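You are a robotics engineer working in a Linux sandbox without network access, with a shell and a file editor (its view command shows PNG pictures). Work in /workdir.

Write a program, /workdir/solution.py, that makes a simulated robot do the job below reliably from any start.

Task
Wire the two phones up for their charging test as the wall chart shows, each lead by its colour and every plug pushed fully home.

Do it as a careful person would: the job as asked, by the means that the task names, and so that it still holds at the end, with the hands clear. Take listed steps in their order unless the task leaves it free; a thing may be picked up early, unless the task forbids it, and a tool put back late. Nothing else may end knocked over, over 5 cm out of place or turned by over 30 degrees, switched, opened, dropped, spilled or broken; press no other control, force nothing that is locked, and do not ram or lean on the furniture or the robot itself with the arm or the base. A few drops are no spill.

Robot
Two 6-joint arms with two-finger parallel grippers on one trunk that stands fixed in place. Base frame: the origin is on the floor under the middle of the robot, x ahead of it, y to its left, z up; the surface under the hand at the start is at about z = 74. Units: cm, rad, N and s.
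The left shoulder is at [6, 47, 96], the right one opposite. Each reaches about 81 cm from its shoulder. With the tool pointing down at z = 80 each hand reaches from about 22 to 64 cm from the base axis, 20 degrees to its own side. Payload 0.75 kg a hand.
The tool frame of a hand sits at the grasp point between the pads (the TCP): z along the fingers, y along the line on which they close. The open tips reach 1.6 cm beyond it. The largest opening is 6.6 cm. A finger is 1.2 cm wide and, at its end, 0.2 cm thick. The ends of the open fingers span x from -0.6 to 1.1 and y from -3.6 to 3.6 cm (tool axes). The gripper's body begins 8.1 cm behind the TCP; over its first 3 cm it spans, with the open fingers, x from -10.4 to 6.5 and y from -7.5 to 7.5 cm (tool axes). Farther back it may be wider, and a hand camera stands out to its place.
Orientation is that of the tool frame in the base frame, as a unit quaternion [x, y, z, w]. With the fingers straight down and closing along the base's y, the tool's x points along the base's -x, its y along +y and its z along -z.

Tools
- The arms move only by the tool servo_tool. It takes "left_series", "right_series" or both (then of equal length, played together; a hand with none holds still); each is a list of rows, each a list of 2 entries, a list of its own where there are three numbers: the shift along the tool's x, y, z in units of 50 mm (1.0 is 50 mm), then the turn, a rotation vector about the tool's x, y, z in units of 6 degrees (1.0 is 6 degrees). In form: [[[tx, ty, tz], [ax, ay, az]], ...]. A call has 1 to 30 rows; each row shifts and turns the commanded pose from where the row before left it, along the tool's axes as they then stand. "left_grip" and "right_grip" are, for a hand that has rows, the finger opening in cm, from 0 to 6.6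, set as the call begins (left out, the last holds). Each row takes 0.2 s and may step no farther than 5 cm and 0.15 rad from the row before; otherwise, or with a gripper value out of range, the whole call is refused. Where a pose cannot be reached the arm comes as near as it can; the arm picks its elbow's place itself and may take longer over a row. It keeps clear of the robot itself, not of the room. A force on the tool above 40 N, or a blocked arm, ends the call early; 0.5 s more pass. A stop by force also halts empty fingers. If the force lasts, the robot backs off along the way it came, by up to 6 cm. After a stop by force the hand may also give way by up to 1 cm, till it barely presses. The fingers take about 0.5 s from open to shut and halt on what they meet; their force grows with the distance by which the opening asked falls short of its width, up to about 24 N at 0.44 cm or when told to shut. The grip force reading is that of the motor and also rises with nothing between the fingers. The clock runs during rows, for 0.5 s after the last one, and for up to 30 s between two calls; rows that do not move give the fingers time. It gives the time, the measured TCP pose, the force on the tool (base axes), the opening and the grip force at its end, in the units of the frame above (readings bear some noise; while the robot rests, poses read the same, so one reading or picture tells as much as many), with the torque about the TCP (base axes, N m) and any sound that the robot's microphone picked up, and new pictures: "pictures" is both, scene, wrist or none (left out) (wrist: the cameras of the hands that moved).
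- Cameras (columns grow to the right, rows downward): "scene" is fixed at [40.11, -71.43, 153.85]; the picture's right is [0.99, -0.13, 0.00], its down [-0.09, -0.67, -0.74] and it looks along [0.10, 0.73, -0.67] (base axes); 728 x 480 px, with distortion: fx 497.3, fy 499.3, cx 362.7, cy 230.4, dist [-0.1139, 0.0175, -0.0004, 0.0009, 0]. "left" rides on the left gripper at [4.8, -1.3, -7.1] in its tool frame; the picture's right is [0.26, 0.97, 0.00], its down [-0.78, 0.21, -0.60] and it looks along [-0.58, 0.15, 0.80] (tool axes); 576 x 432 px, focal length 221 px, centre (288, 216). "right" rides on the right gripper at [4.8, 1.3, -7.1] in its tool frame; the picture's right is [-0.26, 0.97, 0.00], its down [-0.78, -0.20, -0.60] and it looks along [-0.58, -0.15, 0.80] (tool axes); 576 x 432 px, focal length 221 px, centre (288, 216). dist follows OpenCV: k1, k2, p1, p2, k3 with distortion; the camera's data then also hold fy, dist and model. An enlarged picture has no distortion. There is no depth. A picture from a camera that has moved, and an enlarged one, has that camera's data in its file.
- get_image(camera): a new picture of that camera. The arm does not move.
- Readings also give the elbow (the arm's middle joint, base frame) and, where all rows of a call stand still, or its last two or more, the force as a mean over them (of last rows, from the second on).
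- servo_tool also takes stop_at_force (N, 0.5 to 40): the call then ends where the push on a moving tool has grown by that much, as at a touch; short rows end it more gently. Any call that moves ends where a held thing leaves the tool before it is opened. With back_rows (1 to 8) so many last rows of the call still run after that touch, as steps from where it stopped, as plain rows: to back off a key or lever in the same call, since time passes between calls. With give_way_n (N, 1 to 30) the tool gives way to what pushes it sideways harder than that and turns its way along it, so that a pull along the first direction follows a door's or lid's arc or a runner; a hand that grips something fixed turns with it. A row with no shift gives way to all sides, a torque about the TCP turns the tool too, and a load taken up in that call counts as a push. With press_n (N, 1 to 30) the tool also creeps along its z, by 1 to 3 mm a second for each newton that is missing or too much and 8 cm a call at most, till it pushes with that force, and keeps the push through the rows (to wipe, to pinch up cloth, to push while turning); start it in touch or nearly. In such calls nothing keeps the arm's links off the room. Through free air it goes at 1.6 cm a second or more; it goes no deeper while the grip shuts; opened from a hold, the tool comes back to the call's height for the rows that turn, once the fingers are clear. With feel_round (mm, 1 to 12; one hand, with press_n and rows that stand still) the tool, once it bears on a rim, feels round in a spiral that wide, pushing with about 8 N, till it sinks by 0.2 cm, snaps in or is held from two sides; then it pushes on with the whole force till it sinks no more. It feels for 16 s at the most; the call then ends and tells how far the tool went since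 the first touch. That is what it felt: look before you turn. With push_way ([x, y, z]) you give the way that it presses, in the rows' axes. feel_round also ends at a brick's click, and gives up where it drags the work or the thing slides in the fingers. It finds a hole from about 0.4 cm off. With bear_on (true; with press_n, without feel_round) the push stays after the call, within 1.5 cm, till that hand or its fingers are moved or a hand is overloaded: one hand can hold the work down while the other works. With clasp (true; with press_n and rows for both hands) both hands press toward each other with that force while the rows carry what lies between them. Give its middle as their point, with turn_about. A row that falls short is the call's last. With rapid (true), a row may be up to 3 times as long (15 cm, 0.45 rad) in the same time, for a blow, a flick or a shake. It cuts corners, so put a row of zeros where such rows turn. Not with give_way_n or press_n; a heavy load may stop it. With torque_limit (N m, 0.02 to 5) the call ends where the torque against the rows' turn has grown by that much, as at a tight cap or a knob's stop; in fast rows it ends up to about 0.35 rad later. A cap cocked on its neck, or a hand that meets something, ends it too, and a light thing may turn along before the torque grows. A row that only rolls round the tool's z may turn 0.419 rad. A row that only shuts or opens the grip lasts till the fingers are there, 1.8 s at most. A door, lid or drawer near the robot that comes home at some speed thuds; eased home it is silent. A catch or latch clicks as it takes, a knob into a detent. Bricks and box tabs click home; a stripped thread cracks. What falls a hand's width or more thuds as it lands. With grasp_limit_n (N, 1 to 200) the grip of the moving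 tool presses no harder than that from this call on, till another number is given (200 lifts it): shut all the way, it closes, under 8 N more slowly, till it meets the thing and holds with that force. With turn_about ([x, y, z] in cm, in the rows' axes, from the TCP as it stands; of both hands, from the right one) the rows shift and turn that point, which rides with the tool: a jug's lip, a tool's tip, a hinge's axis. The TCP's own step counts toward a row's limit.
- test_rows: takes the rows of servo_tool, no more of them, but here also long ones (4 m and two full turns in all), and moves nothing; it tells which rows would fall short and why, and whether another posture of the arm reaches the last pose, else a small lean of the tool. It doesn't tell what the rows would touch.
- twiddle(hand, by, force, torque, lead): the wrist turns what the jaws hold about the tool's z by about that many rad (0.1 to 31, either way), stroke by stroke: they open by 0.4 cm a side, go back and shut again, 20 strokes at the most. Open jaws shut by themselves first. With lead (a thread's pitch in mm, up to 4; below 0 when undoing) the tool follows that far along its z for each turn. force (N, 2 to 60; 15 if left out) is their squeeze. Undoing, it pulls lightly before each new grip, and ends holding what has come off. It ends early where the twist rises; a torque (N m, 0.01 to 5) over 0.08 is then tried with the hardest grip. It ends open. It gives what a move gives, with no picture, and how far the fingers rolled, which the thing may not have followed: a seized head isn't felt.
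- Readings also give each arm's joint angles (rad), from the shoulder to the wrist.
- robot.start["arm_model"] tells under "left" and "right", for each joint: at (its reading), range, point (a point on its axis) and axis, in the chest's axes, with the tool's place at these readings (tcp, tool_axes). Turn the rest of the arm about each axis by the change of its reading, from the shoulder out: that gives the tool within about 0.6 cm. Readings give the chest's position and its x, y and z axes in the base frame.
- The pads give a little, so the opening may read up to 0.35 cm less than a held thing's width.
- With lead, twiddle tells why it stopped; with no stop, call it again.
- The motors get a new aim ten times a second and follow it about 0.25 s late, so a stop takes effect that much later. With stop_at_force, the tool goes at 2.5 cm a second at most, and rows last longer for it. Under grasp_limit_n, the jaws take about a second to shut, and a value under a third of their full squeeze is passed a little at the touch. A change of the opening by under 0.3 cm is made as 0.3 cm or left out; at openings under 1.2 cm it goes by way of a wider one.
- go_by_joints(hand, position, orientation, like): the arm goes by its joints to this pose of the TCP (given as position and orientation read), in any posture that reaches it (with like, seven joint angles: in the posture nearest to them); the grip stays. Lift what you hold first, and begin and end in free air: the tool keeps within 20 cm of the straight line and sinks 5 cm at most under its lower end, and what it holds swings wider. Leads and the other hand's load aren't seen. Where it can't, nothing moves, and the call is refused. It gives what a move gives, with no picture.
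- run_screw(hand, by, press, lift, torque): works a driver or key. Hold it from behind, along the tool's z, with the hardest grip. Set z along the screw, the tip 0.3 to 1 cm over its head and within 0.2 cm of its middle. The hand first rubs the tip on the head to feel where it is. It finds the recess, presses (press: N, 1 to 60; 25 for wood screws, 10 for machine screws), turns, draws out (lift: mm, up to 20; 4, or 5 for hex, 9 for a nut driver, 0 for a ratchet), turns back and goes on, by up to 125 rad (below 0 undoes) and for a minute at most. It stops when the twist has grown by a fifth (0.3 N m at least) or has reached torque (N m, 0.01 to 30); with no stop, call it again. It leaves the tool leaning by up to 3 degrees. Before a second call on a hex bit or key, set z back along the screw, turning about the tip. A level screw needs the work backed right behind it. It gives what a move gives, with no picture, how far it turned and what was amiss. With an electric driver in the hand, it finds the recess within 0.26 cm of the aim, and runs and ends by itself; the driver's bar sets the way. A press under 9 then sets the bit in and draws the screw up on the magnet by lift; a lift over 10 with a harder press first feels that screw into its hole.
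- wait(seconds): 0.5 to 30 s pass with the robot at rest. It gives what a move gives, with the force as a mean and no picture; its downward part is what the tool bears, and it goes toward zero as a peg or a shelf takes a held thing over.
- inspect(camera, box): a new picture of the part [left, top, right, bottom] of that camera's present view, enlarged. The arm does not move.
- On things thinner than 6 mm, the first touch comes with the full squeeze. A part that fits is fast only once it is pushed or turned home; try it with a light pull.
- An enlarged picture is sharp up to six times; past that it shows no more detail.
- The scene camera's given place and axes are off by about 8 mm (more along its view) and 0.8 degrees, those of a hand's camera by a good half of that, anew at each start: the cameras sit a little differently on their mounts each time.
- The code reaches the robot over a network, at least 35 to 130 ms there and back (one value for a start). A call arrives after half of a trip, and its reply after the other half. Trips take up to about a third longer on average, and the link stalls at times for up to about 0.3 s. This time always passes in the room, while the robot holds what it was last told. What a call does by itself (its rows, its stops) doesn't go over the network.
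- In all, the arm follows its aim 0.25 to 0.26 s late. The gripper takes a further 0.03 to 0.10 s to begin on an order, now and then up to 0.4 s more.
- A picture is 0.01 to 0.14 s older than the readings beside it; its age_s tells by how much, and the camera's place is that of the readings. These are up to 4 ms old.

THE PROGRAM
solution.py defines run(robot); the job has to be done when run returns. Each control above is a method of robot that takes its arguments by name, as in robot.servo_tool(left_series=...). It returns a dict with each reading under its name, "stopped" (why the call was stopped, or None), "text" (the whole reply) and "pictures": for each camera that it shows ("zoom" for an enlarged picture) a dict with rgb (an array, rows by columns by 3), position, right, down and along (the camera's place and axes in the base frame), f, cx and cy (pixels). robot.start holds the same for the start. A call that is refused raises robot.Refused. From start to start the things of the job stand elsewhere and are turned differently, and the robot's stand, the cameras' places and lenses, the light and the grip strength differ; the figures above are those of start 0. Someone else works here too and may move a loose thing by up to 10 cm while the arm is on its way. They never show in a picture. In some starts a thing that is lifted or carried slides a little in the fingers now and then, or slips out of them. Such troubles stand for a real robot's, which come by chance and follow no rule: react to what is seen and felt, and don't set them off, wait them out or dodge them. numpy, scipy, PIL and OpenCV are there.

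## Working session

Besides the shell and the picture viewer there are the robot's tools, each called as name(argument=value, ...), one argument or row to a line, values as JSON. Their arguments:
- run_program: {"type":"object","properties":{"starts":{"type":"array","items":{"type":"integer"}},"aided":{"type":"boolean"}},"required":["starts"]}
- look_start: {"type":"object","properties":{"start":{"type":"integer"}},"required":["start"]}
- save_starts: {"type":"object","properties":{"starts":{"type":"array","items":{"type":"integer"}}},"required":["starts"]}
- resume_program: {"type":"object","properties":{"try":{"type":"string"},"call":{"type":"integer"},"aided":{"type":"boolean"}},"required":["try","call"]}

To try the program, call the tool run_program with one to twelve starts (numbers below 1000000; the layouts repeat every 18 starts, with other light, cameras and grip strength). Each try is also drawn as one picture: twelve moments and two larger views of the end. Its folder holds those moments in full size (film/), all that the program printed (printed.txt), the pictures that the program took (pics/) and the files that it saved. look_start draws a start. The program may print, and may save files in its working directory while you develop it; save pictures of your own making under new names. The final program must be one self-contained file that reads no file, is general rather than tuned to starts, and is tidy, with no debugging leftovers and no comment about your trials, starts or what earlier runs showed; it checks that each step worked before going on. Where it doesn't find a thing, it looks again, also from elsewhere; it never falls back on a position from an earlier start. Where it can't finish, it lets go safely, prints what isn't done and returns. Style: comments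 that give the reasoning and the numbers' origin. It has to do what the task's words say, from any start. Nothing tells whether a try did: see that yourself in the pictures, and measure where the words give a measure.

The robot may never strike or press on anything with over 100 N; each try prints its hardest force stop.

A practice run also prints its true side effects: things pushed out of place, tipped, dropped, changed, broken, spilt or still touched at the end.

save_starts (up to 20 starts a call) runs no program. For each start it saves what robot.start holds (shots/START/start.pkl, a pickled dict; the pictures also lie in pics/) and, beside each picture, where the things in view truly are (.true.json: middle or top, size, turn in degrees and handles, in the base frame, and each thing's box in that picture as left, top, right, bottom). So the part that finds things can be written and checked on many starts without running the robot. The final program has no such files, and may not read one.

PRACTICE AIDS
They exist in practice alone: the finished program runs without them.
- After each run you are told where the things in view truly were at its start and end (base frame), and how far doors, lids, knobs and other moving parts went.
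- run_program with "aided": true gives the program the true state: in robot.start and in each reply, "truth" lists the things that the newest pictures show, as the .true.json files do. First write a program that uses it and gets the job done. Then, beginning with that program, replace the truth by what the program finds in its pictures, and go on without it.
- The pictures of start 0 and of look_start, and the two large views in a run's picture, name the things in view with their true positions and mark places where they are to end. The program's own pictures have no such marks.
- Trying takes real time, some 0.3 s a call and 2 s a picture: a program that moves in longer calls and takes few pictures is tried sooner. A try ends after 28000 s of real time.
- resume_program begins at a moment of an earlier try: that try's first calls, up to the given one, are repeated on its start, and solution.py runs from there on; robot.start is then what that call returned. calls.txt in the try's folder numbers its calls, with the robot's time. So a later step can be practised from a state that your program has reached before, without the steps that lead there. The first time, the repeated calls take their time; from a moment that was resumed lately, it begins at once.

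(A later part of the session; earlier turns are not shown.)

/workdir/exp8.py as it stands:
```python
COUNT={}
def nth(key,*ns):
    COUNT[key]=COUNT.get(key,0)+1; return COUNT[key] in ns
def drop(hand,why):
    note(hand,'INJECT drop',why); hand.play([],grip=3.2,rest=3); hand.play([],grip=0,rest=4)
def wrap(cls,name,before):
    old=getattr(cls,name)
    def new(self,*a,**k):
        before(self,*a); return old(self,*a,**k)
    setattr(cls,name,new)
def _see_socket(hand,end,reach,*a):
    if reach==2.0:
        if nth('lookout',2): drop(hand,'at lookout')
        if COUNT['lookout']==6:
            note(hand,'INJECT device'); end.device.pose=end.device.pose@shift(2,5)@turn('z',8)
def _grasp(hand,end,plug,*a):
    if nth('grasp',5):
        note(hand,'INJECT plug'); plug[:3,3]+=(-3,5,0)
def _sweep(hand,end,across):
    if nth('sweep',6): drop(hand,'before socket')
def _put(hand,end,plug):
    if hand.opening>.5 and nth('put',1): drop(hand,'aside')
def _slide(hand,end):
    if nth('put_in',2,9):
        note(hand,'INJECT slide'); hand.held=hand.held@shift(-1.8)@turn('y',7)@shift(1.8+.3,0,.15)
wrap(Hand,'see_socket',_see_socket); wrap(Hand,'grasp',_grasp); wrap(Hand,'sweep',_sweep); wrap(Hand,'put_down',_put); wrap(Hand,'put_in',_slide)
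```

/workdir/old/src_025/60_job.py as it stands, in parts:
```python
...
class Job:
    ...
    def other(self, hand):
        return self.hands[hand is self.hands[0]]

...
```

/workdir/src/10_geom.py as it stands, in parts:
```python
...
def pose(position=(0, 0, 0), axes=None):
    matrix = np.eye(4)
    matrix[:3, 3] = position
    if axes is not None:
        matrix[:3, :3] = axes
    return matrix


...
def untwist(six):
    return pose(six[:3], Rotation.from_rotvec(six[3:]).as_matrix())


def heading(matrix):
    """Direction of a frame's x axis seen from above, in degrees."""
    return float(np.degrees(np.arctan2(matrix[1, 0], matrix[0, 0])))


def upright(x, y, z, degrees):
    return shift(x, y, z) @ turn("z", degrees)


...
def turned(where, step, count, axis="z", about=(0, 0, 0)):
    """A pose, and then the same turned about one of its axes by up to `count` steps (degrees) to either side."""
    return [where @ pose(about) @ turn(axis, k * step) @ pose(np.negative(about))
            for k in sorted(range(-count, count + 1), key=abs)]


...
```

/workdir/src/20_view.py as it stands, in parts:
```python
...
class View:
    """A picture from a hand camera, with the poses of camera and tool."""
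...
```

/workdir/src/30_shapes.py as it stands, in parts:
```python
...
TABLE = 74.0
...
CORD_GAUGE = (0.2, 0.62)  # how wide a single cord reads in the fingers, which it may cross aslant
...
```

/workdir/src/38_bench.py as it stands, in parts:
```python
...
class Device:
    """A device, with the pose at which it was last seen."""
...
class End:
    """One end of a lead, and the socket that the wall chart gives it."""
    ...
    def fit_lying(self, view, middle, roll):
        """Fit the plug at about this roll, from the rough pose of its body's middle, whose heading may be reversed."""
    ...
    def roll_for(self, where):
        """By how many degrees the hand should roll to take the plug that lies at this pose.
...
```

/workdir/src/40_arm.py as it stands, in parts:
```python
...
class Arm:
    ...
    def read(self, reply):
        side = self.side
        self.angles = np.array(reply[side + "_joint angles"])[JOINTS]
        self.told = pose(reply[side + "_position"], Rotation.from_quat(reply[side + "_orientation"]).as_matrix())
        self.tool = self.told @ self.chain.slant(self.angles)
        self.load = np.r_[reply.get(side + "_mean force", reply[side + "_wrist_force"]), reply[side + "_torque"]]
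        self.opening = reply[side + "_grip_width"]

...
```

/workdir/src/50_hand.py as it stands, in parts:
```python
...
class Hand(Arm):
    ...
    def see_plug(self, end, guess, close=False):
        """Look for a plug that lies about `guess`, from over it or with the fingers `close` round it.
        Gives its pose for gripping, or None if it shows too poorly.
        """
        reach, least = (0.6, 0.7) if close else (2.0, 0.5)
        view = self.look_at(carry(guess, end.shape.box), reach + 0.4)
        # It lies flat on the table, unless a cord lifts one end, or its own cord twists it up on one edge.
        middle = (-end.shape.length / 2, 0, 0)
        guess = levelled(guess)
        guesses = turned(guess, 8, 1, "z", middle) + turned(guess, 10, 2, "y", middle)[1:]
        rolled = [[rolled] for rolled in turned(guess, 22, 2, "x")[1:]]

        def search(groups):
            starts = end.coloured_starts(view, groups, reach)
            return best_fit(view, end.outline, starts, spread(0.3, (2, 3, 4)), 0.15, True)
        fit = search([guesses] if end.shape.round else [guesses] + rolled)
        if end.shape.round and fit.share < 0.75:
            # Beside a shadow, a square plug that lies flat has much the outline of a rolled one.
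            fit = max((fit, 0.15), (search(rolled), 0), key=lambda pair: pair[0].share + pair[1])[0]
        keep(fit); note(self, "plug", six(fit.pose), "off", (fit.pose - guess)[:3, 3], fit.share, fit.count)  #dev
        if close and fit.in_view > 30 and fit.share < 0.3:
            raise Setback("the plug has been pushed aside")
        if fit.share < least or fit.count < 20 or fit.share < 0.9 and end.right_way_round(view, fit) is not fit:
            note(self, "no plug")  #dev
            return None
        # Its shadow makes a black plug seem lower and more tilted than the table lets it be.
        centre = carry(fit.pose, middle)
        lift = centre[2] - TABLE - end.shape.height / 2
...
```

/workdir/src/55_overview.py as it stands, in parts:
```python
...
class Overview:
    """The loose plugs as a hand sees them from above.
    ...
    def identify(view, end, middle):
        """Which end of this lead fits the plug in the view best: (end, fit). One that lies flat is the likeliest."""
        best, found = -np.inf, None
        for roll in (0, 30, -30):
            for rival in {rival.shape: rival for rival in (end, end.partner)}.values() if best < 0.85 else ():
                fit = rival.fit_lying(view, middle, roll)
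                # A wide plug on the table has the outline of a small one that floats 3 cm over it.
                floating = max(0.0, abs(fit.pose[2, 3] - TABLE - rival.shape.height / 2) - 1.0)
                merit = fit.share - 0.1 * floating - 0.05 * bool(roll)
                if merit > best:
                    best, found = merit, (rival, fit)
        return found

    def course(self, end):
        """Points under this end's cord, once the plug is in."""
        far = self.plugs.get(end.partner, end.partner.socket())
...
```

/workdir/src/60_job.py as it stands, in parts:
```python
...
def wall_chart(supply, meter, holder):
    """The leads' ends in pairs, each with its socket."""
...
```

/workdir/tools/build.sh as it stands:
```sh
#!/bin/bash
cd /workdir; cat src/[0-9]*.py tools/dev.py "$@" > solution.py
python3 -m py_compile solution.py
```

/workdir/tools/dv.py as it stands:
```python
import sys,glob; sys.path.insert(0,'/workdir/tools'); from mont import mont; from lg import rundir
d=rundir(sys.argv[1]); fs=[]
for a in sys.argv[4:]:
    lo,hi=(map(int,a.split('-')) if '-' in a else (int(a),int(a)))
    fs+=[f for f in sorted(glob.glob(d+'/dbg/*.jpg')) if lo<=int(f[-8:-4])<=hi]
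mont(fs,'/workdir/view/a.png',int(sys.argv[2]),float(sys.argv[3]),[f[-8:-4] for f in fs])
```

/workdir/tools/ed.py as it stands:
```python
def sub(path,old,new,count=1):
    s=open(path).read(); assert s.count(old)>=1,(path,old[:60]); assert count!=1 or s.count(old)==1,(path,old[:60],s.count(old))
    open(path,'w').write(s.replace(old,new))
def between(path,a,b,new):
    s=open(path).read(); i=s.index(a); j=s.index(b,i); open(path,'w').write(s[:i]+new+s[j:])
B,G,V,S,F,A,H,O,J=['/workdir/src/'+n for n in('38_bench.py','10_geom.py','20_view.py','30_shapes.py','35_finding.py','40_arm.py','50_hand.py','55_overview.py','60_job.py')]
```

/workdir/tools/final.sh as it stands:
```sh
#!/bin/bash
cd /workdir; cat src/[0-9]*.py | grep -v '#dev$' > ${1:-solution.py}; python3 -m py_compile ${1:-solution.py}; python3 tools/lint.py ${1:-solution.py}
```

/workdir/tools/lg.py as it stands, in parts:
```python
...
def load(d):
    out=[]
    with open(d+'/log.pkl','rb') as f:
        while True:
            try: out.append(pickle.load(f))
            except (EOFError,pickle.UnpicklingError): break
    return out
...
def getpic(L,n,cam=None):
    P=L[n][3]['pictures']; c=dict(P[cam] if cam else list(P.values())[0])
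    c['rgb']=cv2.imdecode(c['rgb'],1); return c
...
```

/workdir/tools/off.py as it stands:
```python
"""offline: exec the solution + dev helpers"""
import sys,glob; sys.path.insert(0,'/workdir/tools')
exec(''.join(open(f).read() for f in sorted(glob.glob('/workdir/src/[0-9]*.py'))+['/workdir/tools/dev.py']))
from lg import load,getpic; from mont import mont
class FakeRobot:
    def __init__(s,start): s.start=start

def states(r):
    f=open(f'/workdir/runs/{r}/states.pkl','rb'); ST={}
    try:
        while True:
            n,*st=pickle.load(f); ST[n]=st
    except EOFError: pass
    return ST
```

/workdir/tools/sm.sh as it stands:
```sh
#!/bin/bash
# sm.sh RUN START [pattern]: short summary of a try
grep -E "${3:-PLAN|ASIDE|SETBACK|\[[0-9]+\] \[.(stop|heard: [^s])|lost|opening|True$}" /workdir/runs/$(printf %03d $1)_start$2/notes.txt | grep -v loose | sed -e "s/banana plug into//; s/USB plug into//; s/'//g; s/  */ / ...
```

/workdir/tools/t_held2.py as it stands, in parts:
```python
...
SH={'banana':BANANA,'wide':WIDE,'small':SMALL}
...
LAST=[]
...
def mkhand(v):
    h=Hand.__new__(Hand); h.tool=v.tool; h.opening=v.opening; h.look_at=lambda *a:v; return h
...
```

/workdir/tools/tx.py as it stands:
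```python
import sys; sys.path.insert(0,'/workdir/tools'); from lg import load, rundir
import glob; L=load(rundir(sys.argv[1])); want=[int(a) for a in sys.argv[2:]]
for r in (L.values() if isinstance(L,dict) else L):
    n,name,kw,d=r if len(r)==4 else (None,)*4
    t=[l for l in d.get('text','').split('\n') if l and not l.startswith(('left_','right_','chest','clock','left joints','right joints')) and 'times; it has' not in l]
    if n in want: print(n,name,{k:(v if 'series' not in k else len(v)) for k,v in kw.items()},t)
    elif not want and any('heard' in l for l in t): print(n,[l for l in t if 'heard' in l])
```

```bash
cd /workdir && python3 - <<'EOF'
exec(open('/workdir/tools/ed.py').read())
sub(O,'''        best, found = -np.inf, None
        for roll in (0, 30, -30):
            for rival in {rival.shape: rival for rival in (end, end.partner)}.values() if best < 0.85 else ():
                fit = rival.fit_lying(view, middle, roll)
                # A wide plug on the table has the outline of a small one that floats 3 cm over it.
                floating = max(0.0, abs(fit.pose[2, 3] - TABLE - rival.shape.height / 2) - 1.0)
                merit = fit.share - 0.1 * floating - 0.05 * bool(roll)
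                if merit > best:
                    best, found = merit, (rival, fit)
        return found
''','''        best, found = -np.inf, None
        for roll in (0, 30, -30):
            for rival in [end] if end.shape is end.partner.shape else [end, end.partner]:
                fit = rival.fit_lying(view, middle, roll)
                # A wide plug on the table has the outline of a small one that floats 3 cm over it.
                floating = max(0.0, abs(fit.pose[2, 3] - TABLE - rival.shape.height / 2) - 1.0)
                merit = fit.share - 0.1 * floating - 0.1 * bool(roll)
                if merit > best:
                    best, found = merit, (rival, fit)
            if best > 0.88:
                break
        return found
''')
sub(H,'''        rolled = [[rolled] for rolled in turned(guess, 22, 2, "x")[1:]]
''','''        rolled = [[other] for other in turned(guess, 22, 2, "x")[1:]]
''')
sub(H,'''            fit = max((fit, 0.15), (search(rolled), 0), key=lambda pair: pair[0].share + pair[1])[0]
''','''            other = search(rolled)
            fit = other if other.share > fit.share + 0.15 else fit
''')
EOF
grep -E '^4[4-9] ' runs/039_start520/notes.txt | cut -c1-150; python3 tools/dv.py 39.520 3 0.6 46-48
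cat > /tmp/t3.py <<'EOF'
exec(open('/workdir/tools/t_held2.py').read().split("if __name__")[0])
import re
devs=[Device(n) for n in ('supply','meter','holder')]; ends=wall_chart(*devs); tot=0
for r in sys.argv[1:]:
    L=load('runs/'+r); ST=states(r); last=-9
    for l in open(f'runs/{r}/notes.txt'):
        m=re.search(r'(PLAN|ASIDE|DRAW) (\w+) (\w+)',l)
        if m: e=[x for x in ends if x.colour==m.group(2) and x.shape is SH[m.group(3)]][0]
        m=re.search(r'^(\d+) (.) plug \[',l)
        if not m: continue
        n=int(m.group(1)); k=int(m.group(2)=='R'); h0=ST[n-1][0][k]
        x=[float(x) for x in re.findall(r'-?\d+\.\d*',l.split(' plug ')[1])[:10]]; P=untwist(np.r_[x[:3],np.radians(x[3:6])])
        first=n-last>2; last=n
        if x[9]>.8 or not e.shape.round: continue
        v=View(getpic(L,n),h0['tool'],h0['mount'],h0['opening']); h=mkhand(v)
        guess=upright(*(P[:3,3]-x[6:9]),heading(P)); tot+=1
        try: Q=h.see_plug(e,guess,not first); res='none' if Q is None else 'roll %d'%e.roll_for(Q)
        except Setback: res='SETBACK'
        d=np.linalg.norm((LAST[0].pose-P)[:3,3])
        print(r,n,first,e.colour,res,round(LAST[0].share,2),LAST[0].count,'was',x[9],'jump',round(d,2),flush=True)
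print(tot)
EOF
(python3 /tmp/t3.py 041_start39 041_start31 041_start518 041_start520 > /tmp/o1.txt 2>&1 &) ; timeout 500 python3 /tmp/t3.py $(cd runs; ls -d 039_*) > /tmp/o2.txt 2>&1; sleep 20; cat /tmp/o1.txt; echo; cat /tmp/o2.txt
```

```text
44 - CALIBRATED [0.44 0.35 0.96 0.68 0.54 0.56 0.35 0.72 0.38 0.22 0.56 0.21] [ 0.5  -0.22  0.44 -2.47 -0.66 -1.21] [ 0.71 -0.1   0.21 -0.53 -2.27  1.
47 R loose black banana [40.61 18.81 75.21] [  -0.1    0.2 -172.8] [0.3] 28 True False
48 R loose blue wide USB [40.37 -4.38 74.38] [ -0.1   0.9 -22. ] [0.38, 1.0] 94 False False
49 R loose blue small USB [ 36.92 -11.65  74.06] [  0.8  -0.2 -23.8] [1.0, 0.31] 94 False False
041_start39 200 True red none 0.21 17 was 0.19 jump 0.04
041_start39 723 True red roll -24 1.0 99 was 0.46 jump 0.12
041_start39 736 True red roll -24 1.0 99 was 0.46 jump 0.13
041_start39 749 True red roll -25 1.0 86 was 0.43 jump 0.43
041_start31 193 True black roll 0 0.65 55 was 0.64 jump 0.2
041_start31 195 False black none 0.61 51 was 0.66 jump 0.14
041_start31 197 False black none 0.52 42 was 0.52 jump 0.06
041_start31 199 False black none 0.62 50 was 0.5 jump 0.18
041_start518 212 True black none 0.0 0 was 0.0 jump 0.0
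041_start520 213 True black roll 0 0.7 60 was 0.6 jump 0.42
041_start520 338 False black none 0.45 32 was 0.69 jump 1.51
041_start520 340 False black none 0.68 49 was 0.68 jump 0.12
041_start520 342 False black none 0.36 35 was 0.17 jump 0.4
041_start520 366 True black roll 0 0.67 56 was 0.64 jump 0.1
041_start520 368 False black none 0.6 48 was 0.6 jump 0.14
041_start520 370 False black none 0.67 60 was 0.69 jump 0.1
041_start520 500 False black roll 0 0.78 68 was 0.77 jump 0.12
041_start520 541 True black roll -24 0.92 81 was 0.69 jump 0.87
041_start520 543 False black roll -24 0.9 76 was 0.58 jump 0.84
041_start520 545 False black roll -25 0.89 68 was 0.45 jump 0.86
041_start520 691 True red roll 27 0.95 93 was 0.44 jump 0.35
041_start520 710 True red roll 28 1.0 87 was 0.42 jump 0.65
041_start520 734 True red roll 23 0.97 95 was 0.74 jump 0.79
041_start520 736 False red roll 0 0.77 76 was 0.79 jump 0.05
041_start520 738 False red roll 22 1.0 95 was 0.7 jump 0.18
041_start520 740 False red roll 22 0.99 93 was 0.7 jump 0.3
041_start520 742 False red roll 22 1.0 95 was 0.7 jump 0.3
041_start520 744 False red roll 22 1.0 95 was 0.7 jump 0.32
041_start520 759 False red roll 0 0.76 69 was 0.73 jump 0.07
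041_start520 761 False red roll 19 0.9 73 was 0.65 jump 0.14
041_start520 824 True black roll -22 0.96 85 was 0.67 jump 1.07
041_start520 826 False black roll -23 0.93 77 was 0.64 jump 0.7
041_start520 828 False black roll -24 0.95 74 was 0.54 jump 0.56
33

039_start507 338 False black roll 0 0.78 73 was 0.73 jump 0.05
039_start509 293 False black roll 0 0.78 67 was 0.78 jump 0.08
039_start509 295 False black roll 0 0.77 62 was 0.77 jump 0.07
039_start513 160 True black roll 0 0.77 70 was 0.77 jump 0.14
039_start513 414 False black SETBACK 0.14 13 was 0.15 jump 0.77
039_start513 416 False black SETBACK 0.19 16 was 0.2 jump 0.08
039_start513 418 False black SETBACK 0.18 15 was 0.18 jump 0.09
039_start513 420 False black SETBACK 0.07 7 was 0.1 jump 0.59
039_start514 243 False black roll 0 0.77 70 was 0.77 jump 0.07
039_start514 311 False black roll 0 0.79 66 was 0.79 jump 0.06
039_start514 359 True black roll 0 0.77 69 was 0.77 jump 0.18
039_start516 197 False black none 0.41 35 was 0.4 jump 0.42
039_start518 688 False black roll 0 0.82 73 was 0.77 jump 0.13
039_start518 690 False black roll 0 0.77 62 was 0.78 jump 0.07
039_start518 692 False black roll 0 0.79 64 was 0.73 jump 0.08
039_start519 284 False black roll 0 0.92 84 was 0.8 jump 0.32
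039_start520 296 True black roll 0 0.79 72 was 0.78 jump 0.14
17
```

View /workdir/view/a.png

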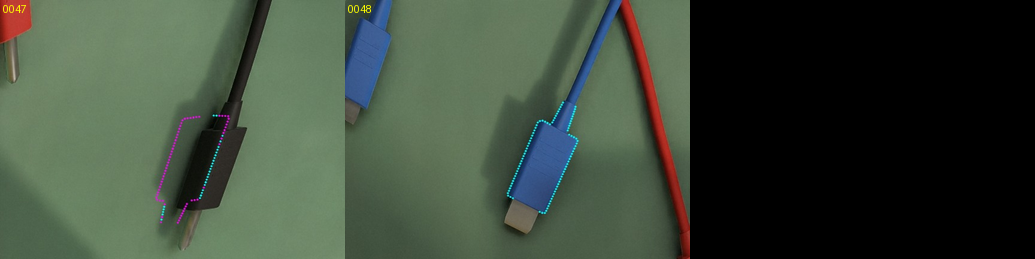

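```bash
cd /workdir
bash tools/final.sh /tmp/final_check.py; bash tools/build.sh exp8.py
```

```text
undefined set()
unused [] []
attrs never read set()
self-attrs undefined set()
long [854]
```

run_program(
  starts=[39,520,601,602,603,604,606,609],
  aided=true,
)

```text
start 39: the program ran to its end; ended at 1324 s after 807 calls; force stops 1, the hardest at 40 N; side effects: none; picture: runs/042_start39/film.png
truly, at the start (base frame, cm): red lead middle [32.9, 20.5, 74.3]; red banana plug middle [45.3, 21.3, 74.5], turned -105.0 degrees; red banana plug middle [43.2, 13.6, 74.5], turned -105.0 degrees; black lead middle [26.1, 30.7, 74.3]; black banana plug middle [38.0, 34.4, 74.5], turned -91.0 degrees; black banana plug middle [37.8, 26.4, 74.5], turned -91.0 degrees; blue lead middle [31.0, -5.9, 74.2]; blue wide usb plug middle [42.4, -1.9, 74.5], turned -90.0 degrees; blue small usb plug middle [42.4, -9.9, 74.4], turned -90.0 degrees; white lead middle [28.3, -17.2, 74.2]; white wide usb plug middle [40.1, -14.4, 74.5], turned -96.0 degrees; white small usb plug middle [39.2, -22.4, 74.4], turned -96.0 degrees; bench supply middle [61.7, 30.6, 81.5], turned -83.0 degrees; charge meter middle [60.5, 9.2, 78.8], turned -88.0 degrees; phone holder middle [58.5, -14.9, 76.3], turned -86.0 degrees
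truly, at the end (base frame, cm): red lead middle [40.6, 18.5, 76.1]; red banana plug middle [51.6, 26.3, 78.0], turned -83.0 degrees; red banana plug middle [52.3, 11.9, 78.0], turned -88.0 degrees; black lead middle [40.2, 23.3, 76.2]; black banana plug middle [50.7, 32.3, 78.0], turned -83.0 degrees; black banana plug middle [52.2, 16.4, 78.0], turned -88.0 degrees; blue lead middle [41.2, -9.6, 76.0]; blue wide usb plug middle [52.4, 1.4, 78.0], turned -87.0 degrees; blue small usb plug middle [50.0, -21.0, 78.0], turned -87.0 degrees; white lead middle [40.4, -0.4, 76.0]; white wide usb plug middle [52.3, 6.1, 78.0], turned -88.0 degrees; white small usb plug middle [49.3, -10.0, 78.0], turned -86.0 degrees; bench supply middle [61.8, 30.6, 81.5], turned -83.0 degrees

start 520: the program ran to its end; ended at 1836 s after 1043 calls; force stops 0; side effects: none; picture: runs/042_start520/film.png
truly, at the start (base frame, cm): red lead middle [29.9, 0.9, 74.4]; red banana plug middle [36.8, 10.1, 74.5], turned -63.0 degrees; red banana plug middle [43.3, 3.5, 74.5], turned -63.0 degrees; black lead middle [30.2, 22.8, 74.3]; black banana plug middle [41.4, 28.3, 74.5], turned -82.0 degrees; black banana plug middle [42.5, 20.4, 74.5], turned -82.0 degrees; blue lead middle [26.6, -3.0, 74.3]; blue wide usb plug middle [38.7, -4.1, 74.6], turned -112.0 degrees; blue small usb plug middle [35.3, -11.2, 74.4], turned -114.0 degrees; white lead middle [34.5, -20.6, 74.2]; white wide usb plug middle [46.6, -20.7, 74.5], turned -110.0 degrees; white small usb plug middle [43.9, -28.2, 74.4], turned -110.0 degrees; bench supply middle [60.9, 20.6, 81.5], turned -89.0 degrees; charge meter middle [58.0, 0.7, 78.8], turned -100.0 degrees
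truly, at the end (base frame, cm): red lead middle [39.7, 13.8, 76.3]; red banana plug middle [50.4, 17.4, 78.0], turned -89.0 degrees; red banana plug middle [50.7, 5.0, 78.0], turned 39.0 degrees; black lead middle [41.4, 15.4, 76.3]; black banana plug middle [51.5, 9.5, 78.0], turned -100.0 degrees; black banana plug middle [50.3, 23.4, 78.0], turned -89.0 degrees; blue lead middle [40.7, -16.7, 76.0]; blue wide usb plug middle [48.5, -5.3, 78.0], turned -99.0 degrees; blue small usb plug middle [52.3, -28.4, 78.0], turned -99.0 degrees; white lead middle [44.3, -4.1, 77.2]; white wide usb plug middle [51.4, 11.7, 75.3], turned -48.0 degrees; white small usb plug middle [53.7, -17.5, 78.0], turned -97.0 degrees; bench supply middle [61.0, 20.6, 81.5], turned -89.0 degrees
Not done: white wide USB plug into meter OUT A: it has come loose.

start 601: the program ran to its end; ended at 1117 s after 709 calls; force stops 0; side effects: none; picture: runs/042_start601/film.png
truly, at the start (base frame, cm): red lead middle [32.0, -6.8, 74.3]; red banana plug middle [43.3, -1.9, 74.5], turned -90.0 degrees; red banana plug middle [44.3, -9.8, 74.5], turned -85.0 degrees; black lead middle [30.2, 11.9, 74.3]; black banana plug middle [42.4, 14.3, 74.5], turned -98.0 degrees; black banana plug middle [41.4, 6.4, 74.5], turned -98.0 degrees; blue lead middle [25.8, -8.0, 74.3]; blue wide usb plug middle [38.1, -7.2, 74.5], turned -106.0 degrees; blue small usb plug middle [35.6, -14.7, 74.4], turned -102.0 degrees; white lead middle [30.9, -25.2, 74.2]; white wide usb plug middle [42.9, -23.6, 74.5], turned -102.0 degrees; white small usb plug middle [41.2, -31.5, 74.4], turned -102.0 degrees; phone holder middle [57.5, -29.4, 76.3], turned -92.0 degrees; charge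 meter middle [58.1, -4.5, 78.8], turned -87.0 degrees; bench supply middle [60.5, 14.4, 81.5], turned -92.0 degrees
truly, at the end (base frame, cm): red lead middle [38.4, 4.8, 76.3]; red banana plug middle [49.8, 11.9, 78.0], turned -93.0 degrees; red banana plug middle [49.9, -1.9, 78.0], turned -87.0 degrees; black lead middle [38.6, 10.3, 76.0]; black banana plug middle [50.0, 17.9, 78.0], turned -92.0 degrees; black banana plug middle [49.6, 2.6, 78.0], turned -87.0 degrees; blue lead middle [39.2, -23.2, 76.0]; blue wide usb plug middle [50.2, -12.5, 78.0], turned -87.0 degrees; blue small usb plug middle [48.4, -34.6, 78.0], turned -93.0 degrees; white lead middle [38.5, -14.9, 76.0]; white wide usb plug middle [49.9, -7.8, 77.9], turned -86.0 degrees; white small usb plug middle [48.8, -23.7, 78.0], turned -92.0 degrees; phone holder middle [57.5, -29.4, 76.3], turned -92.0 degrees

start 602: the program ran to its end; ended at 998 s after 636 calls; force stops 0; side effects: none; picture: runs/042_start602/film.png
truly, at the start (base frame, cm): red lead middle [36.1, 14.1, 74.3]; red banana plug middle [48.4, 16.0, 74.5], turned -100.0 degrees; red banana plug middle [47.0, 8.1, 74.5], turned -100.0 degrees; black lead middle [34.7, 27.6, 74.3]; black banana plug middle [45.8, 33.4, 74.5], turned -81.0 degrees; black banana plug middle [47.0, 25.5, 74.5], turned -81.0 degrees; blue lead middle [33.9, -2.8, 74.2]; blue wide usb plug middle [46.0, -3.7, 74.5], turned -114.0 degrees; blue small usb plug middle [42.7, -11.0, 74.4], turned -114.0 degrees; white lead middle [34.5, -16.9, 74.2]; white wide usb plug middle [46.3, -19.3, 74.5], turned -121.0 degrees; white small usb plug middle [42.2, -26.2, 74.4], turned -121.0 degrees; bench supply middle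 [66.7, 25.0, 81.5], turned -82.0 degrees; charge meter middle [62.0, 5.0, 78.8], turned -85.0 degrees; phone holder middle [61.8, -19.3, 76.3], turned -95.0 degrees
truly, at the end (base frame, cm): red lead middle [43.8, 13.9, 76.0]; red banana plug middle [56.7, 20.5, 78.0], turned -82.0 degrees; red banana plug middle [53.7, 7.3, 78.0], turned -85.0 degrees; black lead middle [43.3, 18.9, 76.0]; black banana plug middle [55.8, 26.5, 78.0], turned -82.0 degrees; black banana plug middle [53.3, 11.8, 78.0], turned -85.0 degrees; blue lead middle [43.1, -13.1, 75.9]; blue wide usb plug middle [54.3, -3.2, 77.9], turned -84.0 degrees; blue small usb plug middle [52.4, -24.0, 78.0], turned -96.0 degrees; white lead middle [42.8, -4.9, 76.0]; white wide usb plug middle [54.0, 1.5, 78.0], turned -85.0 degrees; white small usb plug middle [53.3, -13.1, 78.0], turned -95.0 degrees

start 603: the program ran to its end; ended at 1477 s after 887 calls; force stops 0; side effects: none; picture: runs/042_start603/film.png
truly, at the start (base frame, cm): red lead middle [34.3, 10.0, 74.3]; red banana plug middle [46.5, 12.7, 74.5], turned -96.0 degrees; red banana plug middle [45.7, 4.7, 74.5], turned -96.0 degrees; black lead middle [25.3, 27.8, 74.3]; black banana plug middle [36.1, 34.1, 74.5], turned -78.0 degrees; black banana plug middle [37.7, 26.3, 74.5], turned -78.0 degrees; blue lead middle [27.2, -0.2, 74.2]; blue wide usb plug middle [39.1, 2.3, 74.5], turned -98.0 degrees; blue small usb plug middle [38.0, -5.6, 74.4], turned -98.0 degrees; white lead middle [28.0, -18.9, 74.2]; white wide usb plug middle [38.7, -13.4, 74.5], turned -82.0 degrees; white small usb plug middle [39.9, -21.4, 74.4], turned -82.0 degrees; charge meter middle [59.3, 11.1, 78.8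], turned -89.0 degrees; phone holder middle [65.4, -14.4, 76.3], turned -94.0 degrees; bench supply middle [66.7, 31.6, 81.5], turned -79.0 degrees
truly, at the end (base frame, cm): red lead middle [42.8, 20.1, 76.3]; red banana plug middle [56.9, 26.6, 78.0], turned -79.0 degrees; red banana plug middle [51.2, 13.9, 78.0], turned -89.0 degrees; black lead middle [42.2, 26.2, 76.0]; black banana plug middle [55.7, 32.5, 78.0], turned -79.0 degrees; black banana plug middle [51.1, 18.4, 78.0], turned -89.0 degrees; blue lead middle [43.7, -8.7, 75.9]; blue wide usb plug middle [51.1, 3.4, 78.0], turned -88.0 degrees; blue small usb plug middle [56.1, -19.2, 78.0], turned -95.0 degrees; white lead middle [45.7, 4.3, 77.1]; white wide usb plug middle [51.0, 8.2, 78.0], turned -89.0 degrees

start 604: the program ran to its end; ended at 1354 s after 850 calls; force stops 0; side effects: none; picture: runs/042_start604/film.png
truly, at the start (base frame, cm): red lead middle [33.1, -4.9, 74.4]; red banana plug middle [45.0, -1.0, 74.5], turned -88.0 degrees; red banana plug middle [44.9, -9.0, 74.5], turned -91.0 degrees; black lead middle [31.9, 3.2, 74.4]; black banana plug middle [39.6, 13.0, 74.5], turned -55.0 degrees; black banana plug middle [43.9, 6.2, 74.5], turned -59.0 degrees; blue lead middle [39.6, -24.8, 74.2]; blue wide usb plug middle [49.7, -18.1, 74.5], turned -76.0 degrees; blue small usb plug middle [51.6, -25.8, 74.4], turned -76.0 degrees; white lead middle [37.2, -40.3, 74.2]; white wide usb plug middle [46.1, -32.2, 74.5], turned -67.0 degrees; white small usb plug middle [49.2, -39.6, 74.4], turned -67.0 degrees; bench supply middle [65.6, 9.9, 81.5], turned -81.0 degrees; charge meter middle [60.6, -10.0, 78.8], turned -90.0 degrees; phone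 holder middle [65.0, -34.0, 76.3], turned -99.0 degrees
truly, at the end (base frame, cm): red lead middle [42.8, -0.3, 76.3]; red banana plug middle [55.9, 5.6, 78.0], turned -82.0 degrees; red banana plug middle [52.6, -7.0, 78.0], turned -90.0 degrees; black lead middle [42.5, 4.6, 76.0]; black banana plug middle [55.0, 11.5, 78.0], turned -82.0 degrees; black banana plug middle [52.6, -2.5, 78.0], turned -90.0 degrees; blue lead middle [43.8, -26.6, 76.2]; blue wide usb plug middle [52.2, -17.5, 78.0], turned -89.0 degrees; blue small usb plug middle [55.4, -38.1, 78.0], turned -101.0 degrees; white lead middle [44.9, -23.7, 76.4]; white wide usb plug middle [52.3, -12.8, 78.0], turned -89.0 degrees; white small usb plug middle [57.0, -27.3, 78.0], turned -98.0 degrees

start 606: the program ran to its end; ended at 1184 s after 721 calls; force stops 0; side effects: none; picture: runs/042_start606/film.png
truly, at the start (base frame, cm): red lead middle [33.3, 0.8, 74.3]; red banana plug middle [45.8, 1.4, 74.5], turned -106.0 degrees; red banana plug middle [43.6, -6.3, 74.5], turned -106.0 degrees; black lead middle [30.2, 15.2, 74.3]; black banana plug middle [42.6, 13.4, 74.5], turned -117.0 degrees; black banana plug middle [38.9, 6.3, 74.5], turned -117.0 degrees; blue lead middle [34.3, -22.0, 74.2]; blue wide usb plug middle [43.5, -14.2, 74.5], turned -69.0 degrees; blue small usb plug middle [46.4, -21.6, 74.4], turned -69.0 degrees; white lead middle [32.0, -38.4, 74.2]; white wide usb plug middle [42.7, -32.9, 74.5], turned -82.0 degrees; white small usb plug middle [43.9, -40.8, 74.4], turned -82.0 degrees; charge meter middle [57.7, -8.6, 78.8], turned -88.0 degrees; bench supply middle [61.3, 13.0, 81.5], turned -79.0 degrees
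truly, at the end (base frame, cm): red lead middle [39.1, 1.0, 76.2]; red banana plug middle [51.5, 8.0, 78.0], turned -79.0 degrees; red banana plug middle [49.6, -5.9, 78.0], turned -88.0 degrees; black lead middle [43.0, 6.2, 77.0]; black banana plug middle [50.3, 13.9, 78.0], turned -79.0 degrees; black banana plug middle [49.4, -1.4, 78.0], turned -88.0 degrees; blue lead middle [42.5, -29.1, 75.9]; blue wide usb plug middle [49.6, -16.4, 78.0], turned -87.0 degrees; blue small usb plug middle [54.8, -39.3, 78.0], turned -87.0 degrees; white lead middle [41.1, -21.1, 76.1]; white wide usb plug middle [49.5, -11.7, 78.0], turned -87.0 degrees; white small usb plug middle [53.8, -28.4, 78.1], turned -85.0 degrees; phone holder middle [63.2, -33.1, 76.3], turned -85.0 degrees

start 609: the program ran to its end; ended at 1137 s after 717 calls; force stops 0; side effects: none; picture: runs/042_start609/film.png
truly, at the start (base frame, cm): red lead middle [33.8, -12.0, 74.3]; red banana plug middle [42.3, -2.9, 74.5], turned -62.0 degrees; red banana plug middle [46.1, -9.9, 74.5], turned -62.0 degrees; black lead middle [33.0, 3.5, 74.3]; black banana plug middle [41.7, 12.4, 74.5], turned -63.0 degrees; black banana plug middle [45.4, 5.3, 74.5], turned -63.0 degrees; blue lead middle [28.7, -24.7, 74.2]; blue wide usb plug middle [38.7, -18.0, 74.5], turned -76.0 degrees; blue small usb plug middle [40.7, -25.8, 74.4], turned -76.0 degrees; white lead middle [26.2, -43.9, 74.2]; white wide usb plug middle [33.4, -34.2, 74.5], turned -56.0 degrees; white small usb plug middle [37.9, -40.8, 74.4], turned -56.0 degrees; charge meter middle [58.0, -9.5, 78.8], turned -90.0 degrees
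truly, at the end (base frame, cm): red lead middle [42.7, 2.3, 76.1]; red banana plug middle [57.2, 6.5, 78.0], turned -92.0 degrees; red banana plug middle [50.0, -6.5, 78.0], turned -90.0 degrees; black lead middle [43.6, 8.6, 76.0]; black banana plug middle [57.5, 12.5, 78.0], turned -92.0 degrees; black banana plug middle [50.0, -2.0, 78.0], turned -90.0 degrees; blue lead middle [38.7, -27.0, 76.0]; blue wide usb plug middle [49.7, -17.0, 78.0], turned -90.0 degrees; blue small usb plug middle [48.3, -37.9, 78.0], turned -94.0 degrees; white lead middle [38.3, -18.6, 76.1]; white wide usb plug middle [49.7, -12.3, 78.0], turned -90.0 degrees; white small usb plug middle [48.7, -27.0, 78.0], turned -92.0 degrees; phone holder middle [57.4, -32.8, 76.3], turned -92.0 degrees
```

```bash
cd /workdir; bash tools/sm.sh 42 520 'INJECT|SETBACK|MISS|stop|pop|lost|opening|thud|no plug|RESYNC|PLAN|ASIDE|DRAW|SEATED' | cut -c1-200 | head -150; echo; bash tools/sm.sh 42 39 'SETBACK|stop|pop|DRAW'; echo; bash tools/sm.sh 42 603 'SETBACK|stop|pop|DRAW|SEATED'
```

```text
55 L ASIDE blue wide meter OUT B [40.29 -4.42 74.48] [ 0. 0. -22.] [43. 8. 74.48] [ 0. 0. -10.] 64 False
65 L INJECT drop aside
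79 R PLAN blue wide meter OUT B 0.75 right 58 0 0.81
141 L PLAN red meter PLUS 0.69 left 64 0 0.92
153 L INJECT drop at lookout
 [154] [heard: thud]
155 L opening 0.0
157 L SETBACK red meter PLUS the plug is not in the fingers
172 L PLAN red supply PLUS 0.95 left 52 0 0.95
184 L INJECT slide
215 L MISS the plug does not go in
250 L PLAN black meter MINUS 0.91 left 58 0 0.91
250 L INJECT plug
254 L no plug
314 R PLAN white wide meter OUT A 0.42 right 46 0 0.92
370 R ASIDE white small holder white phone [ 43.96 -25.01 74.41] [ 0. 0. -53.6] [ 44. -32. 74.41] [ 0. 0. -7.] 64 False
399 R ASIDE white small holder white phone [ 43.83 -31.03 74.41] [ 0. 0. -61.3] [ 43. -34. 74.41] [ 0. 0. -7.] 64 False
419 R PLAN blue small holder blue phone 0.98 right 58 0 0.97
430 R INJECT device
431 - socket lost 0.27 26
435 L SETBACK blue small holder blue phone the device is not where it was
457 L ASIDE black supply MINUS [43.28 20.17 74.55] [ 0. 0. 77.1] [41. 23. 74.55] [0. 0. 1.] 82 True
467 L no plug
471 L opening 0.0
473 L SETBACK black supply MINUS the fingers have missed the plug
498 L ASIDE black supply MINUS [43.96 19.97 74.55] [ 0. 0. 72.8] [42. 23. 74.55] [0. 0. 1.] 82 True
533 L PLAN red meter PLUS 0.86 left 46 0 0.92
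555 L INJECT drop before socket
558 L opening 0.0
565 L SETBACK red meter PLUS the plug is not in the fingers
584 L PLAN black supply MINUS 0.95 left 52 0 0.95
636 R PLAN blue small holder blue phone 0.98 right 58 0 0.97
681 L DRAW red meter PLUS [47.73 1.8 74.55] [ 0. 0. -23.5] [-7.2 0. 1.21] [ 0. 146. 0.] [np.float32(0.37511814), np.float32(0.4636
683 L no plug
 [690] [heard: pop]
698 R PLAN white small holder white phone 0.98 right 58 0 0.97
736 L ASIDE red meter PLUS [46.88 3.43 74.55] [10.8 -0.2 -2. ] [45. 7. 74.55] [ 0. 0. -10.1] 40 True
755 L PLAN red meter PLUS 0.63 left 58 0 0.92
759 L no plug
780 L INJECT slide
817 L SEATED red meter PLUS [-0.06 -0. 0. ] [ 0.2 -0.2 -0.1] 0.98 55 (0.99, 150)
821 L SEATED black meter MINUS [-0.01 0.02 -0.01] [-0.7 -0.3 0.3] 0.95 62 (0.97, 111)
825 L SEATED red supply PLUS [ 0.07 0.01 -0. ] [-1.5 -0. -0.4] 0.98 56 (1.0, 98)
829 L SEATED black supply MINUS [ 0.05 0.03 -0.01] [ 4. -0.1 1.2] 0.98 56 (0.99, 99)
834 R SEATED blue small holder blue phone [-0.02 0.01 0.01] [-0.2 -0.5 -1.2] 1.0 59 (0.98, 58)
838 R SEATED white small holder white phone [ 0. -0. 0.] [-0.2 -0.5 -0. ] 1.0 59 (0.88, 56)
842 R SEATED blue wide meter OUT B [ 0.03 -0. 0.02] [ 1. -3.5 1.3] 0.99 90 (1.0, 73)
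846 R SEATED white wide meter OUT A [-0.08 -0.08 0.01] [ 1.1 -22.7 1.7] 0.28 27 (1.0, 111)
850 R SEATED white wide meter OUT A [-0.25 -0.05 0.01] [ 0.5 -3.6 0.7] 0.29 27 (1.0, 112)
882 R SEATED blue small holder blue phone [-0.03 0.01 0.01] [-0.1 -0.4 -1.2] 1.0 59 (0.98, 57)
886 R SEATED white small holder white phone [-0. -0. 0.] [-0.5 -0.4 -0.1] 1.0 59 (0.9, 56)
890 R SEATED blue wide meter OUT B [ 0.03 -0. 0.03] [ 1. -3.6 1.4] 1.0 91 (1.0, 79)
894 R SEATED white wide meter OUT A [-0.09 -0.08 0.04] [ -0.2 -27.2 0.2] 0.29 28 (1.0, 114)
898 R SEATED white wide meter OUT A [-0.24 -0.05 0. ] [-0.2 -3. -0.2] 0.28 26 (1.0, 115)
903 L SEATED red meter PLUS [-0.06 0.01 0. ] [ 0.1 -0.2 -0. ] 1.0 58 (0.99, 169)
907 L SEATED black meter MINUS [-0.02 0.03 -0.01] [ 2.2 -0.1 0.5] 0.98 56 (0.97, 112)
911 L SEATED red supply PLUS [ 0.08 0.01 -0.01] [-1.6 -0. -0.2] 0.91 51 (0.99, 99)
915 L SEATED black supply MINUS [ 0.08 -0. -0.03] [ 0.1 -0.3 0.5] 0.91 58 (0.99, 98)
946 R SEATED blue small holder blue phone [-0.02 0.01 0. ] [ 0. -0.6 -1.2] 1.0 59 (0.98, 57)
950 R SEATED white small holder white phone [ 0.01 -0. 0. ] [-0.4 -0.7 0. ] 1.0 59 (0.87, 55)
954 R SEATED blue wide meter OUT B [ 0.03 -0. 0.03] [ 1.1 -3.6 1.4] 1.0 91 (1.0, 79)
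958 R SEATED white wide meter OUT A [-0.08 -0.07 -0.01] [ -1.1 -20.5 -1.3] 0.27 26 (1.0, 112)
962 R SEATED white wide meter OUT A [-0.26 -0.05 0.01] [ 1.1 -1. 1.4] 0.29 26 (1.0, 114)
967 L SEATED red meter PLUS [-0.07 0. 0. ] [-0. -0.1 -0.1] 0.98 56 (0.98, 160)
971 L SEATED black meter MINUS [-0.02 0.04 -0.01] [ 2.7 -0.1 0.6] 0.98 56 (0.97, 114)
975 L SEATED red supply PLUS [ 0.08 0.01 -0.01] [-1.7 -0. -0.3] 0.91 51 (0.99, 95)
979 L SEATED black supply MINUS [ 0.06 0.03 -0.01] [ 3.6 -0.2 1.2] 0.98 56 (0.99, 91)
1007 R SEATED blue small holder blue phone [-0.02 0. 0. ] [ 0. -0.6 -1.2] 1.0 60 (1.0, 58)
1011 R SEATED white small holder white phone [-0. -0. 0.] [-0.4 -0.5 -0. ] 1.0 59 (0.87, 54)
1015 R SEATED blue wide meter OUT B [ 0.03 -0. 0.02] [ 1.1 -3.4 1.4] 1.0 91 (1.0, 72)
1019 R SEATED white wide meter OUT A [-0.3 -0.07 -0.01] [ 0. -1. 0.] 0.25 22 (1.0, 113)
1023 R SEATED white wide meter OUT A [-0.25 -0.05 0. ] [ 0.3 -0.1 0.5] 0.29 26 (1.0, 111)
1028 L SEATED red meter PLUS [-0.07 -0. 0.01] [-0.7 -0.1 -0.2] 1.0 57 (0.99, 165)
1032 L SEATED black meter MINUS [-0.03 0.04 -0.01] [2.8 0.2 0.8] 0.98 56 (0.97, 113)
1036 L SEATED red supply PLUS [ 0.08 0.01 -0.01] [-1.6 0. -0.3] 0.91 50 (1.0, 97)
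1040 L SEATED black supply MINUS [ 0.09 -0. -0.03] [-0.2 -0.4 0.6] 0.92 59 (0.99, 99)

166 L SETBACK white wide meter OUT A the plug is not in the fingers
193 L SETBACK red meter PLUS the plug is not where it was
415 L SETBACK white small holder white phone the device is not where it was
437 R DRAW white small holder white phone [ 45.77 -23.79 74.41] [ 0. 0. -23.2] [-8.8 0. 1.36] [ 0. 146. 0.] [np.float32(0.2390625)
445 L SETBACK white small holder white phone the fingers have missed the plug
 [474] [stopped in row 1 (left hand): the force on the tool passed its limit at 40 N (the readings are from after the ]
576 L SETBACK red meter PLUS the plug is not in the fingers
727 L SETBACK white small holder white phone the device is not where it was

162 L SETBACK white wide meter OUT A the plug is not in the fingers
194 L SETBACK red supply PLUS the plug is not where it was
387 L SETBACK white wide meter OUT A the plug has been pushed aside
428 L SETBACK white wide meter OUT A the device is not where it was
552 L SETBACK blue small holder blue phone the plug is not in the fingers
690 L SETBACK red meter PLUS a cord is caught in the fingers
762 L SEATED blue wide meter OUT B [ 0.08 0.07 -0. ] [ 0.1 -3.6 1.1] 0.99 89 (1.0, 80)
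766 L SEATED white wide meter OUT A [-0.35 0.09 0.11] [ -1.2 -1.3 -12.6] 1.0 87 (0.98, 121)
770 L SEATED white wide meter OUT A [-0.36 0.09 0.13] [ -2. -1.5 -12.5] 0.99 90 (0.99, 119)
804 L SEATED red meter PLUS [-0.02 -0. -0. ] [-0.1 -0.2 0.3] 0.91 52 (0.98, 142)
808 L SEATED black meter MINUS [-0.02 0.02 -0. ] [ 0. -0.2 0.5] 0.97 63 (0.97, 114)
812 L SEATED red supply PLUS [ 0.06 -0. -0.01] [ 1. -0.1 -0.3] 0.88 50 (1.0, 98)
816 L SEATED black supply MINUS [ 0.03 -0.02 -0.01] [ 0.6 0. -0.2] 0.85 50 (0.99, 95)
821 R SEATED blue small holder blue phone [-0.05 -0. 0.02] [ 0.6 0.1 -0.3] 1.0 59 (0.98, 58)
825 R SEATED white small holder white phone [-0.16 0.08 0.02] [ -1.4 -0.2 -13.3] 0.98 56 (0.88, 56)
829 R SEATED white small holder white phone [-0.19 0.08 0.03] [ -0.9 0.6 -13.1] 1.0 62 (0.84, 52)
855 R SEATED blue small holder blue phone [-0.05 -0. 0.02] [ 0.7 0. -0.3] 1.0 60 (0.98, 56)
859 R SEATED white small holder white phone [-0.06 0.01 0.03] [ 2. 1.9 -1.2] 1.0 55 (0.91, 59)
864 L SEATED blue wide meter OUT B [ 0.07 0.07 -0.01] [ 0.1 -3.8 1.1] 0.86 78 (1.0, 80)
868 L SEATED white wide meter OUT A [-0.04 0.04 0.09] [-1.7 -3. -0.3] 0.98 88 (1.0, 125)
872 L SEATED red meter PLUS [-0. 0.01 -0.01] [ 0.7 -0.3 0.6] 0.9 52 (0.98, 139)
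876 L SEATED black meter MINUS [-0.03 0.01 -0. ] [-0.6 -0. 0.4] 0.97 63 (0.97, 112)
880 L SEATED red supply PLUS [ 0.06 -0. -0.01] [ 1. 0. -0.3] 0.93 54 (0.99, 95)
884 L SEATED black supply MINUS [ 0.09 0.01 -0.02] [ 0.6 -0.4 0.3] 0.95 62 (0.99, 95)
```

View /workdir/runs/042_start520/film.png

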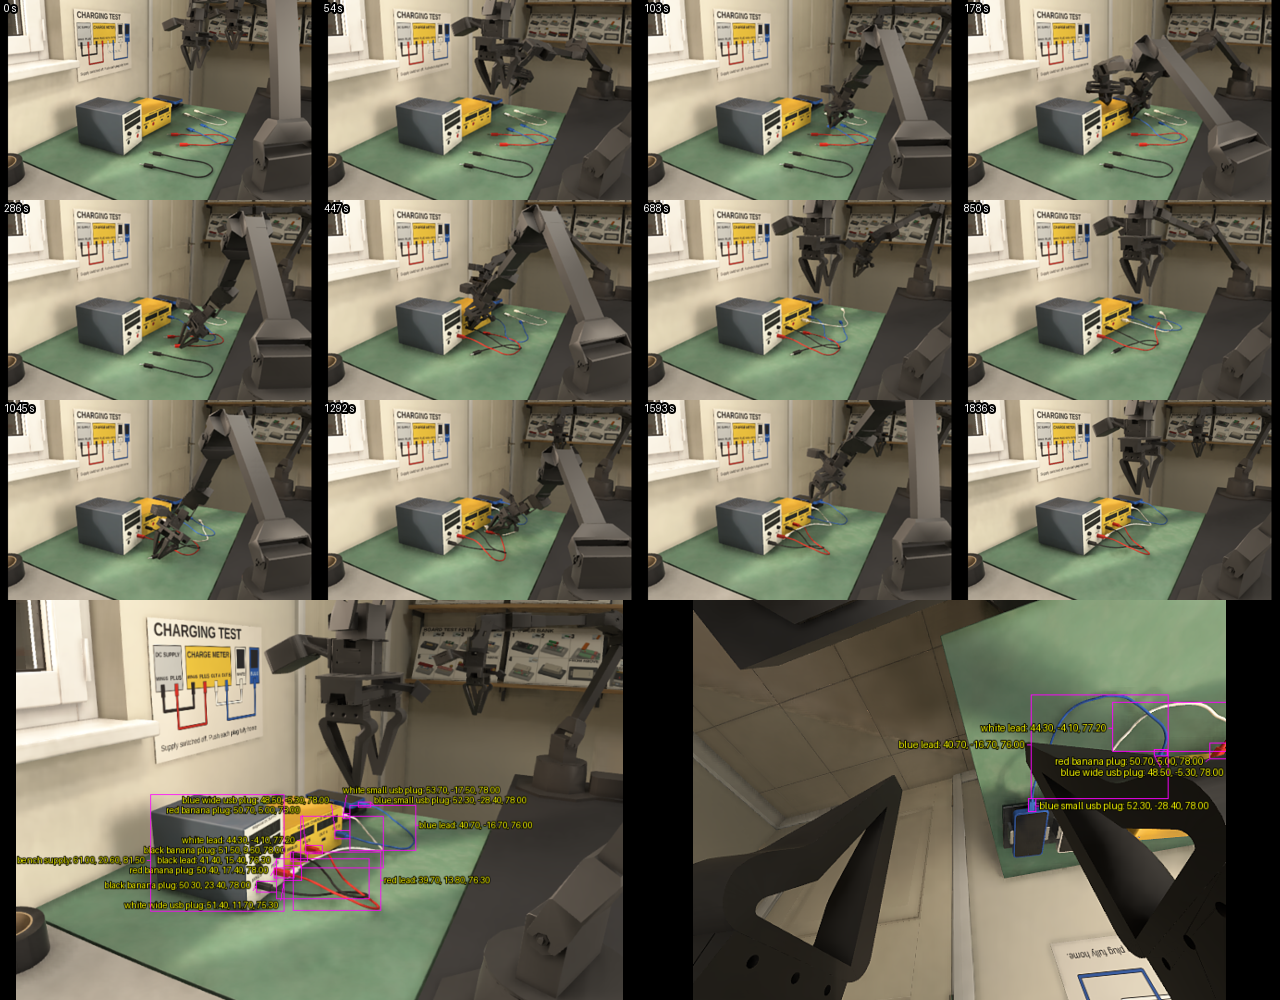

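```bash
cd /workdir && awk '($1>=462 && $1<=480) || /\[47[0-9]\]/' runs/042_start39/notes.txt | grep -v loose | cut -c1-200; python3 tools/tx.py 42.39 472 473 474 475 | cut -c1-330; python3 tools/dv.py 42.39 4 0.5 466-474
```

```text
467 L OPTIONS [('red', 'meter', 1), ('red', 'supply', 1), ('black', 'meter', 3)]
467 L ASIDE black banana plug into meter MINUS [42.03 23.66 74.55] [  0.    0.  -17.9] [43.   19.   74.55] [0.  0.  2.9] 82 True
469 L plug [41.82 23.55 74.54] [ -1.6   1.7 -18.5] off [-0.2  -0.11 -0.01] 0.97 96
471 L plug [41.78 23.54 74.71] [ -1.1   0.3 -18.6] off [-0.05 -0.01  0.16] 0.94 93
471 L take [0.56 0.18 2.49] [0.56 0.19 2.48] [-0.1  0.5  0.5] [ 0.73 -0.19  1.64]
473 L plug [41.78 23.53 74.78] [ -0.8   0.1 -18.6] off [-0.   -0.01  0.06] 0.96 91
473 L take [-0.03 -0.13 -0.05] [-0.03 -0.14 -0.06] [-0.1  0.3 -0.2] [0.83 0.2  1.59]
   [474] ['stopped in row 1 (left hand): the force on the tool passed its limit at 40 N (the readings are from after the ']
472 servo_tool {'left_series': 10} []
473 inspect {'camera': 'left', 'box': [179, 89, 403, 257]} []
474 servo_tool {'left_series': 5, 'left_grip': 0.0} ['stops so far: 1, the hardest at 40 N', 'stopped in row 1 (left hand): the force on the tool passed its limit at 40 N (the readings are from after the stop); the commanded pose is now the measured one']
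475 servo_tool {'left_series': 5, 'left_grip': 0.0} ['stops so far: 1, the hardest at 40 N']
```

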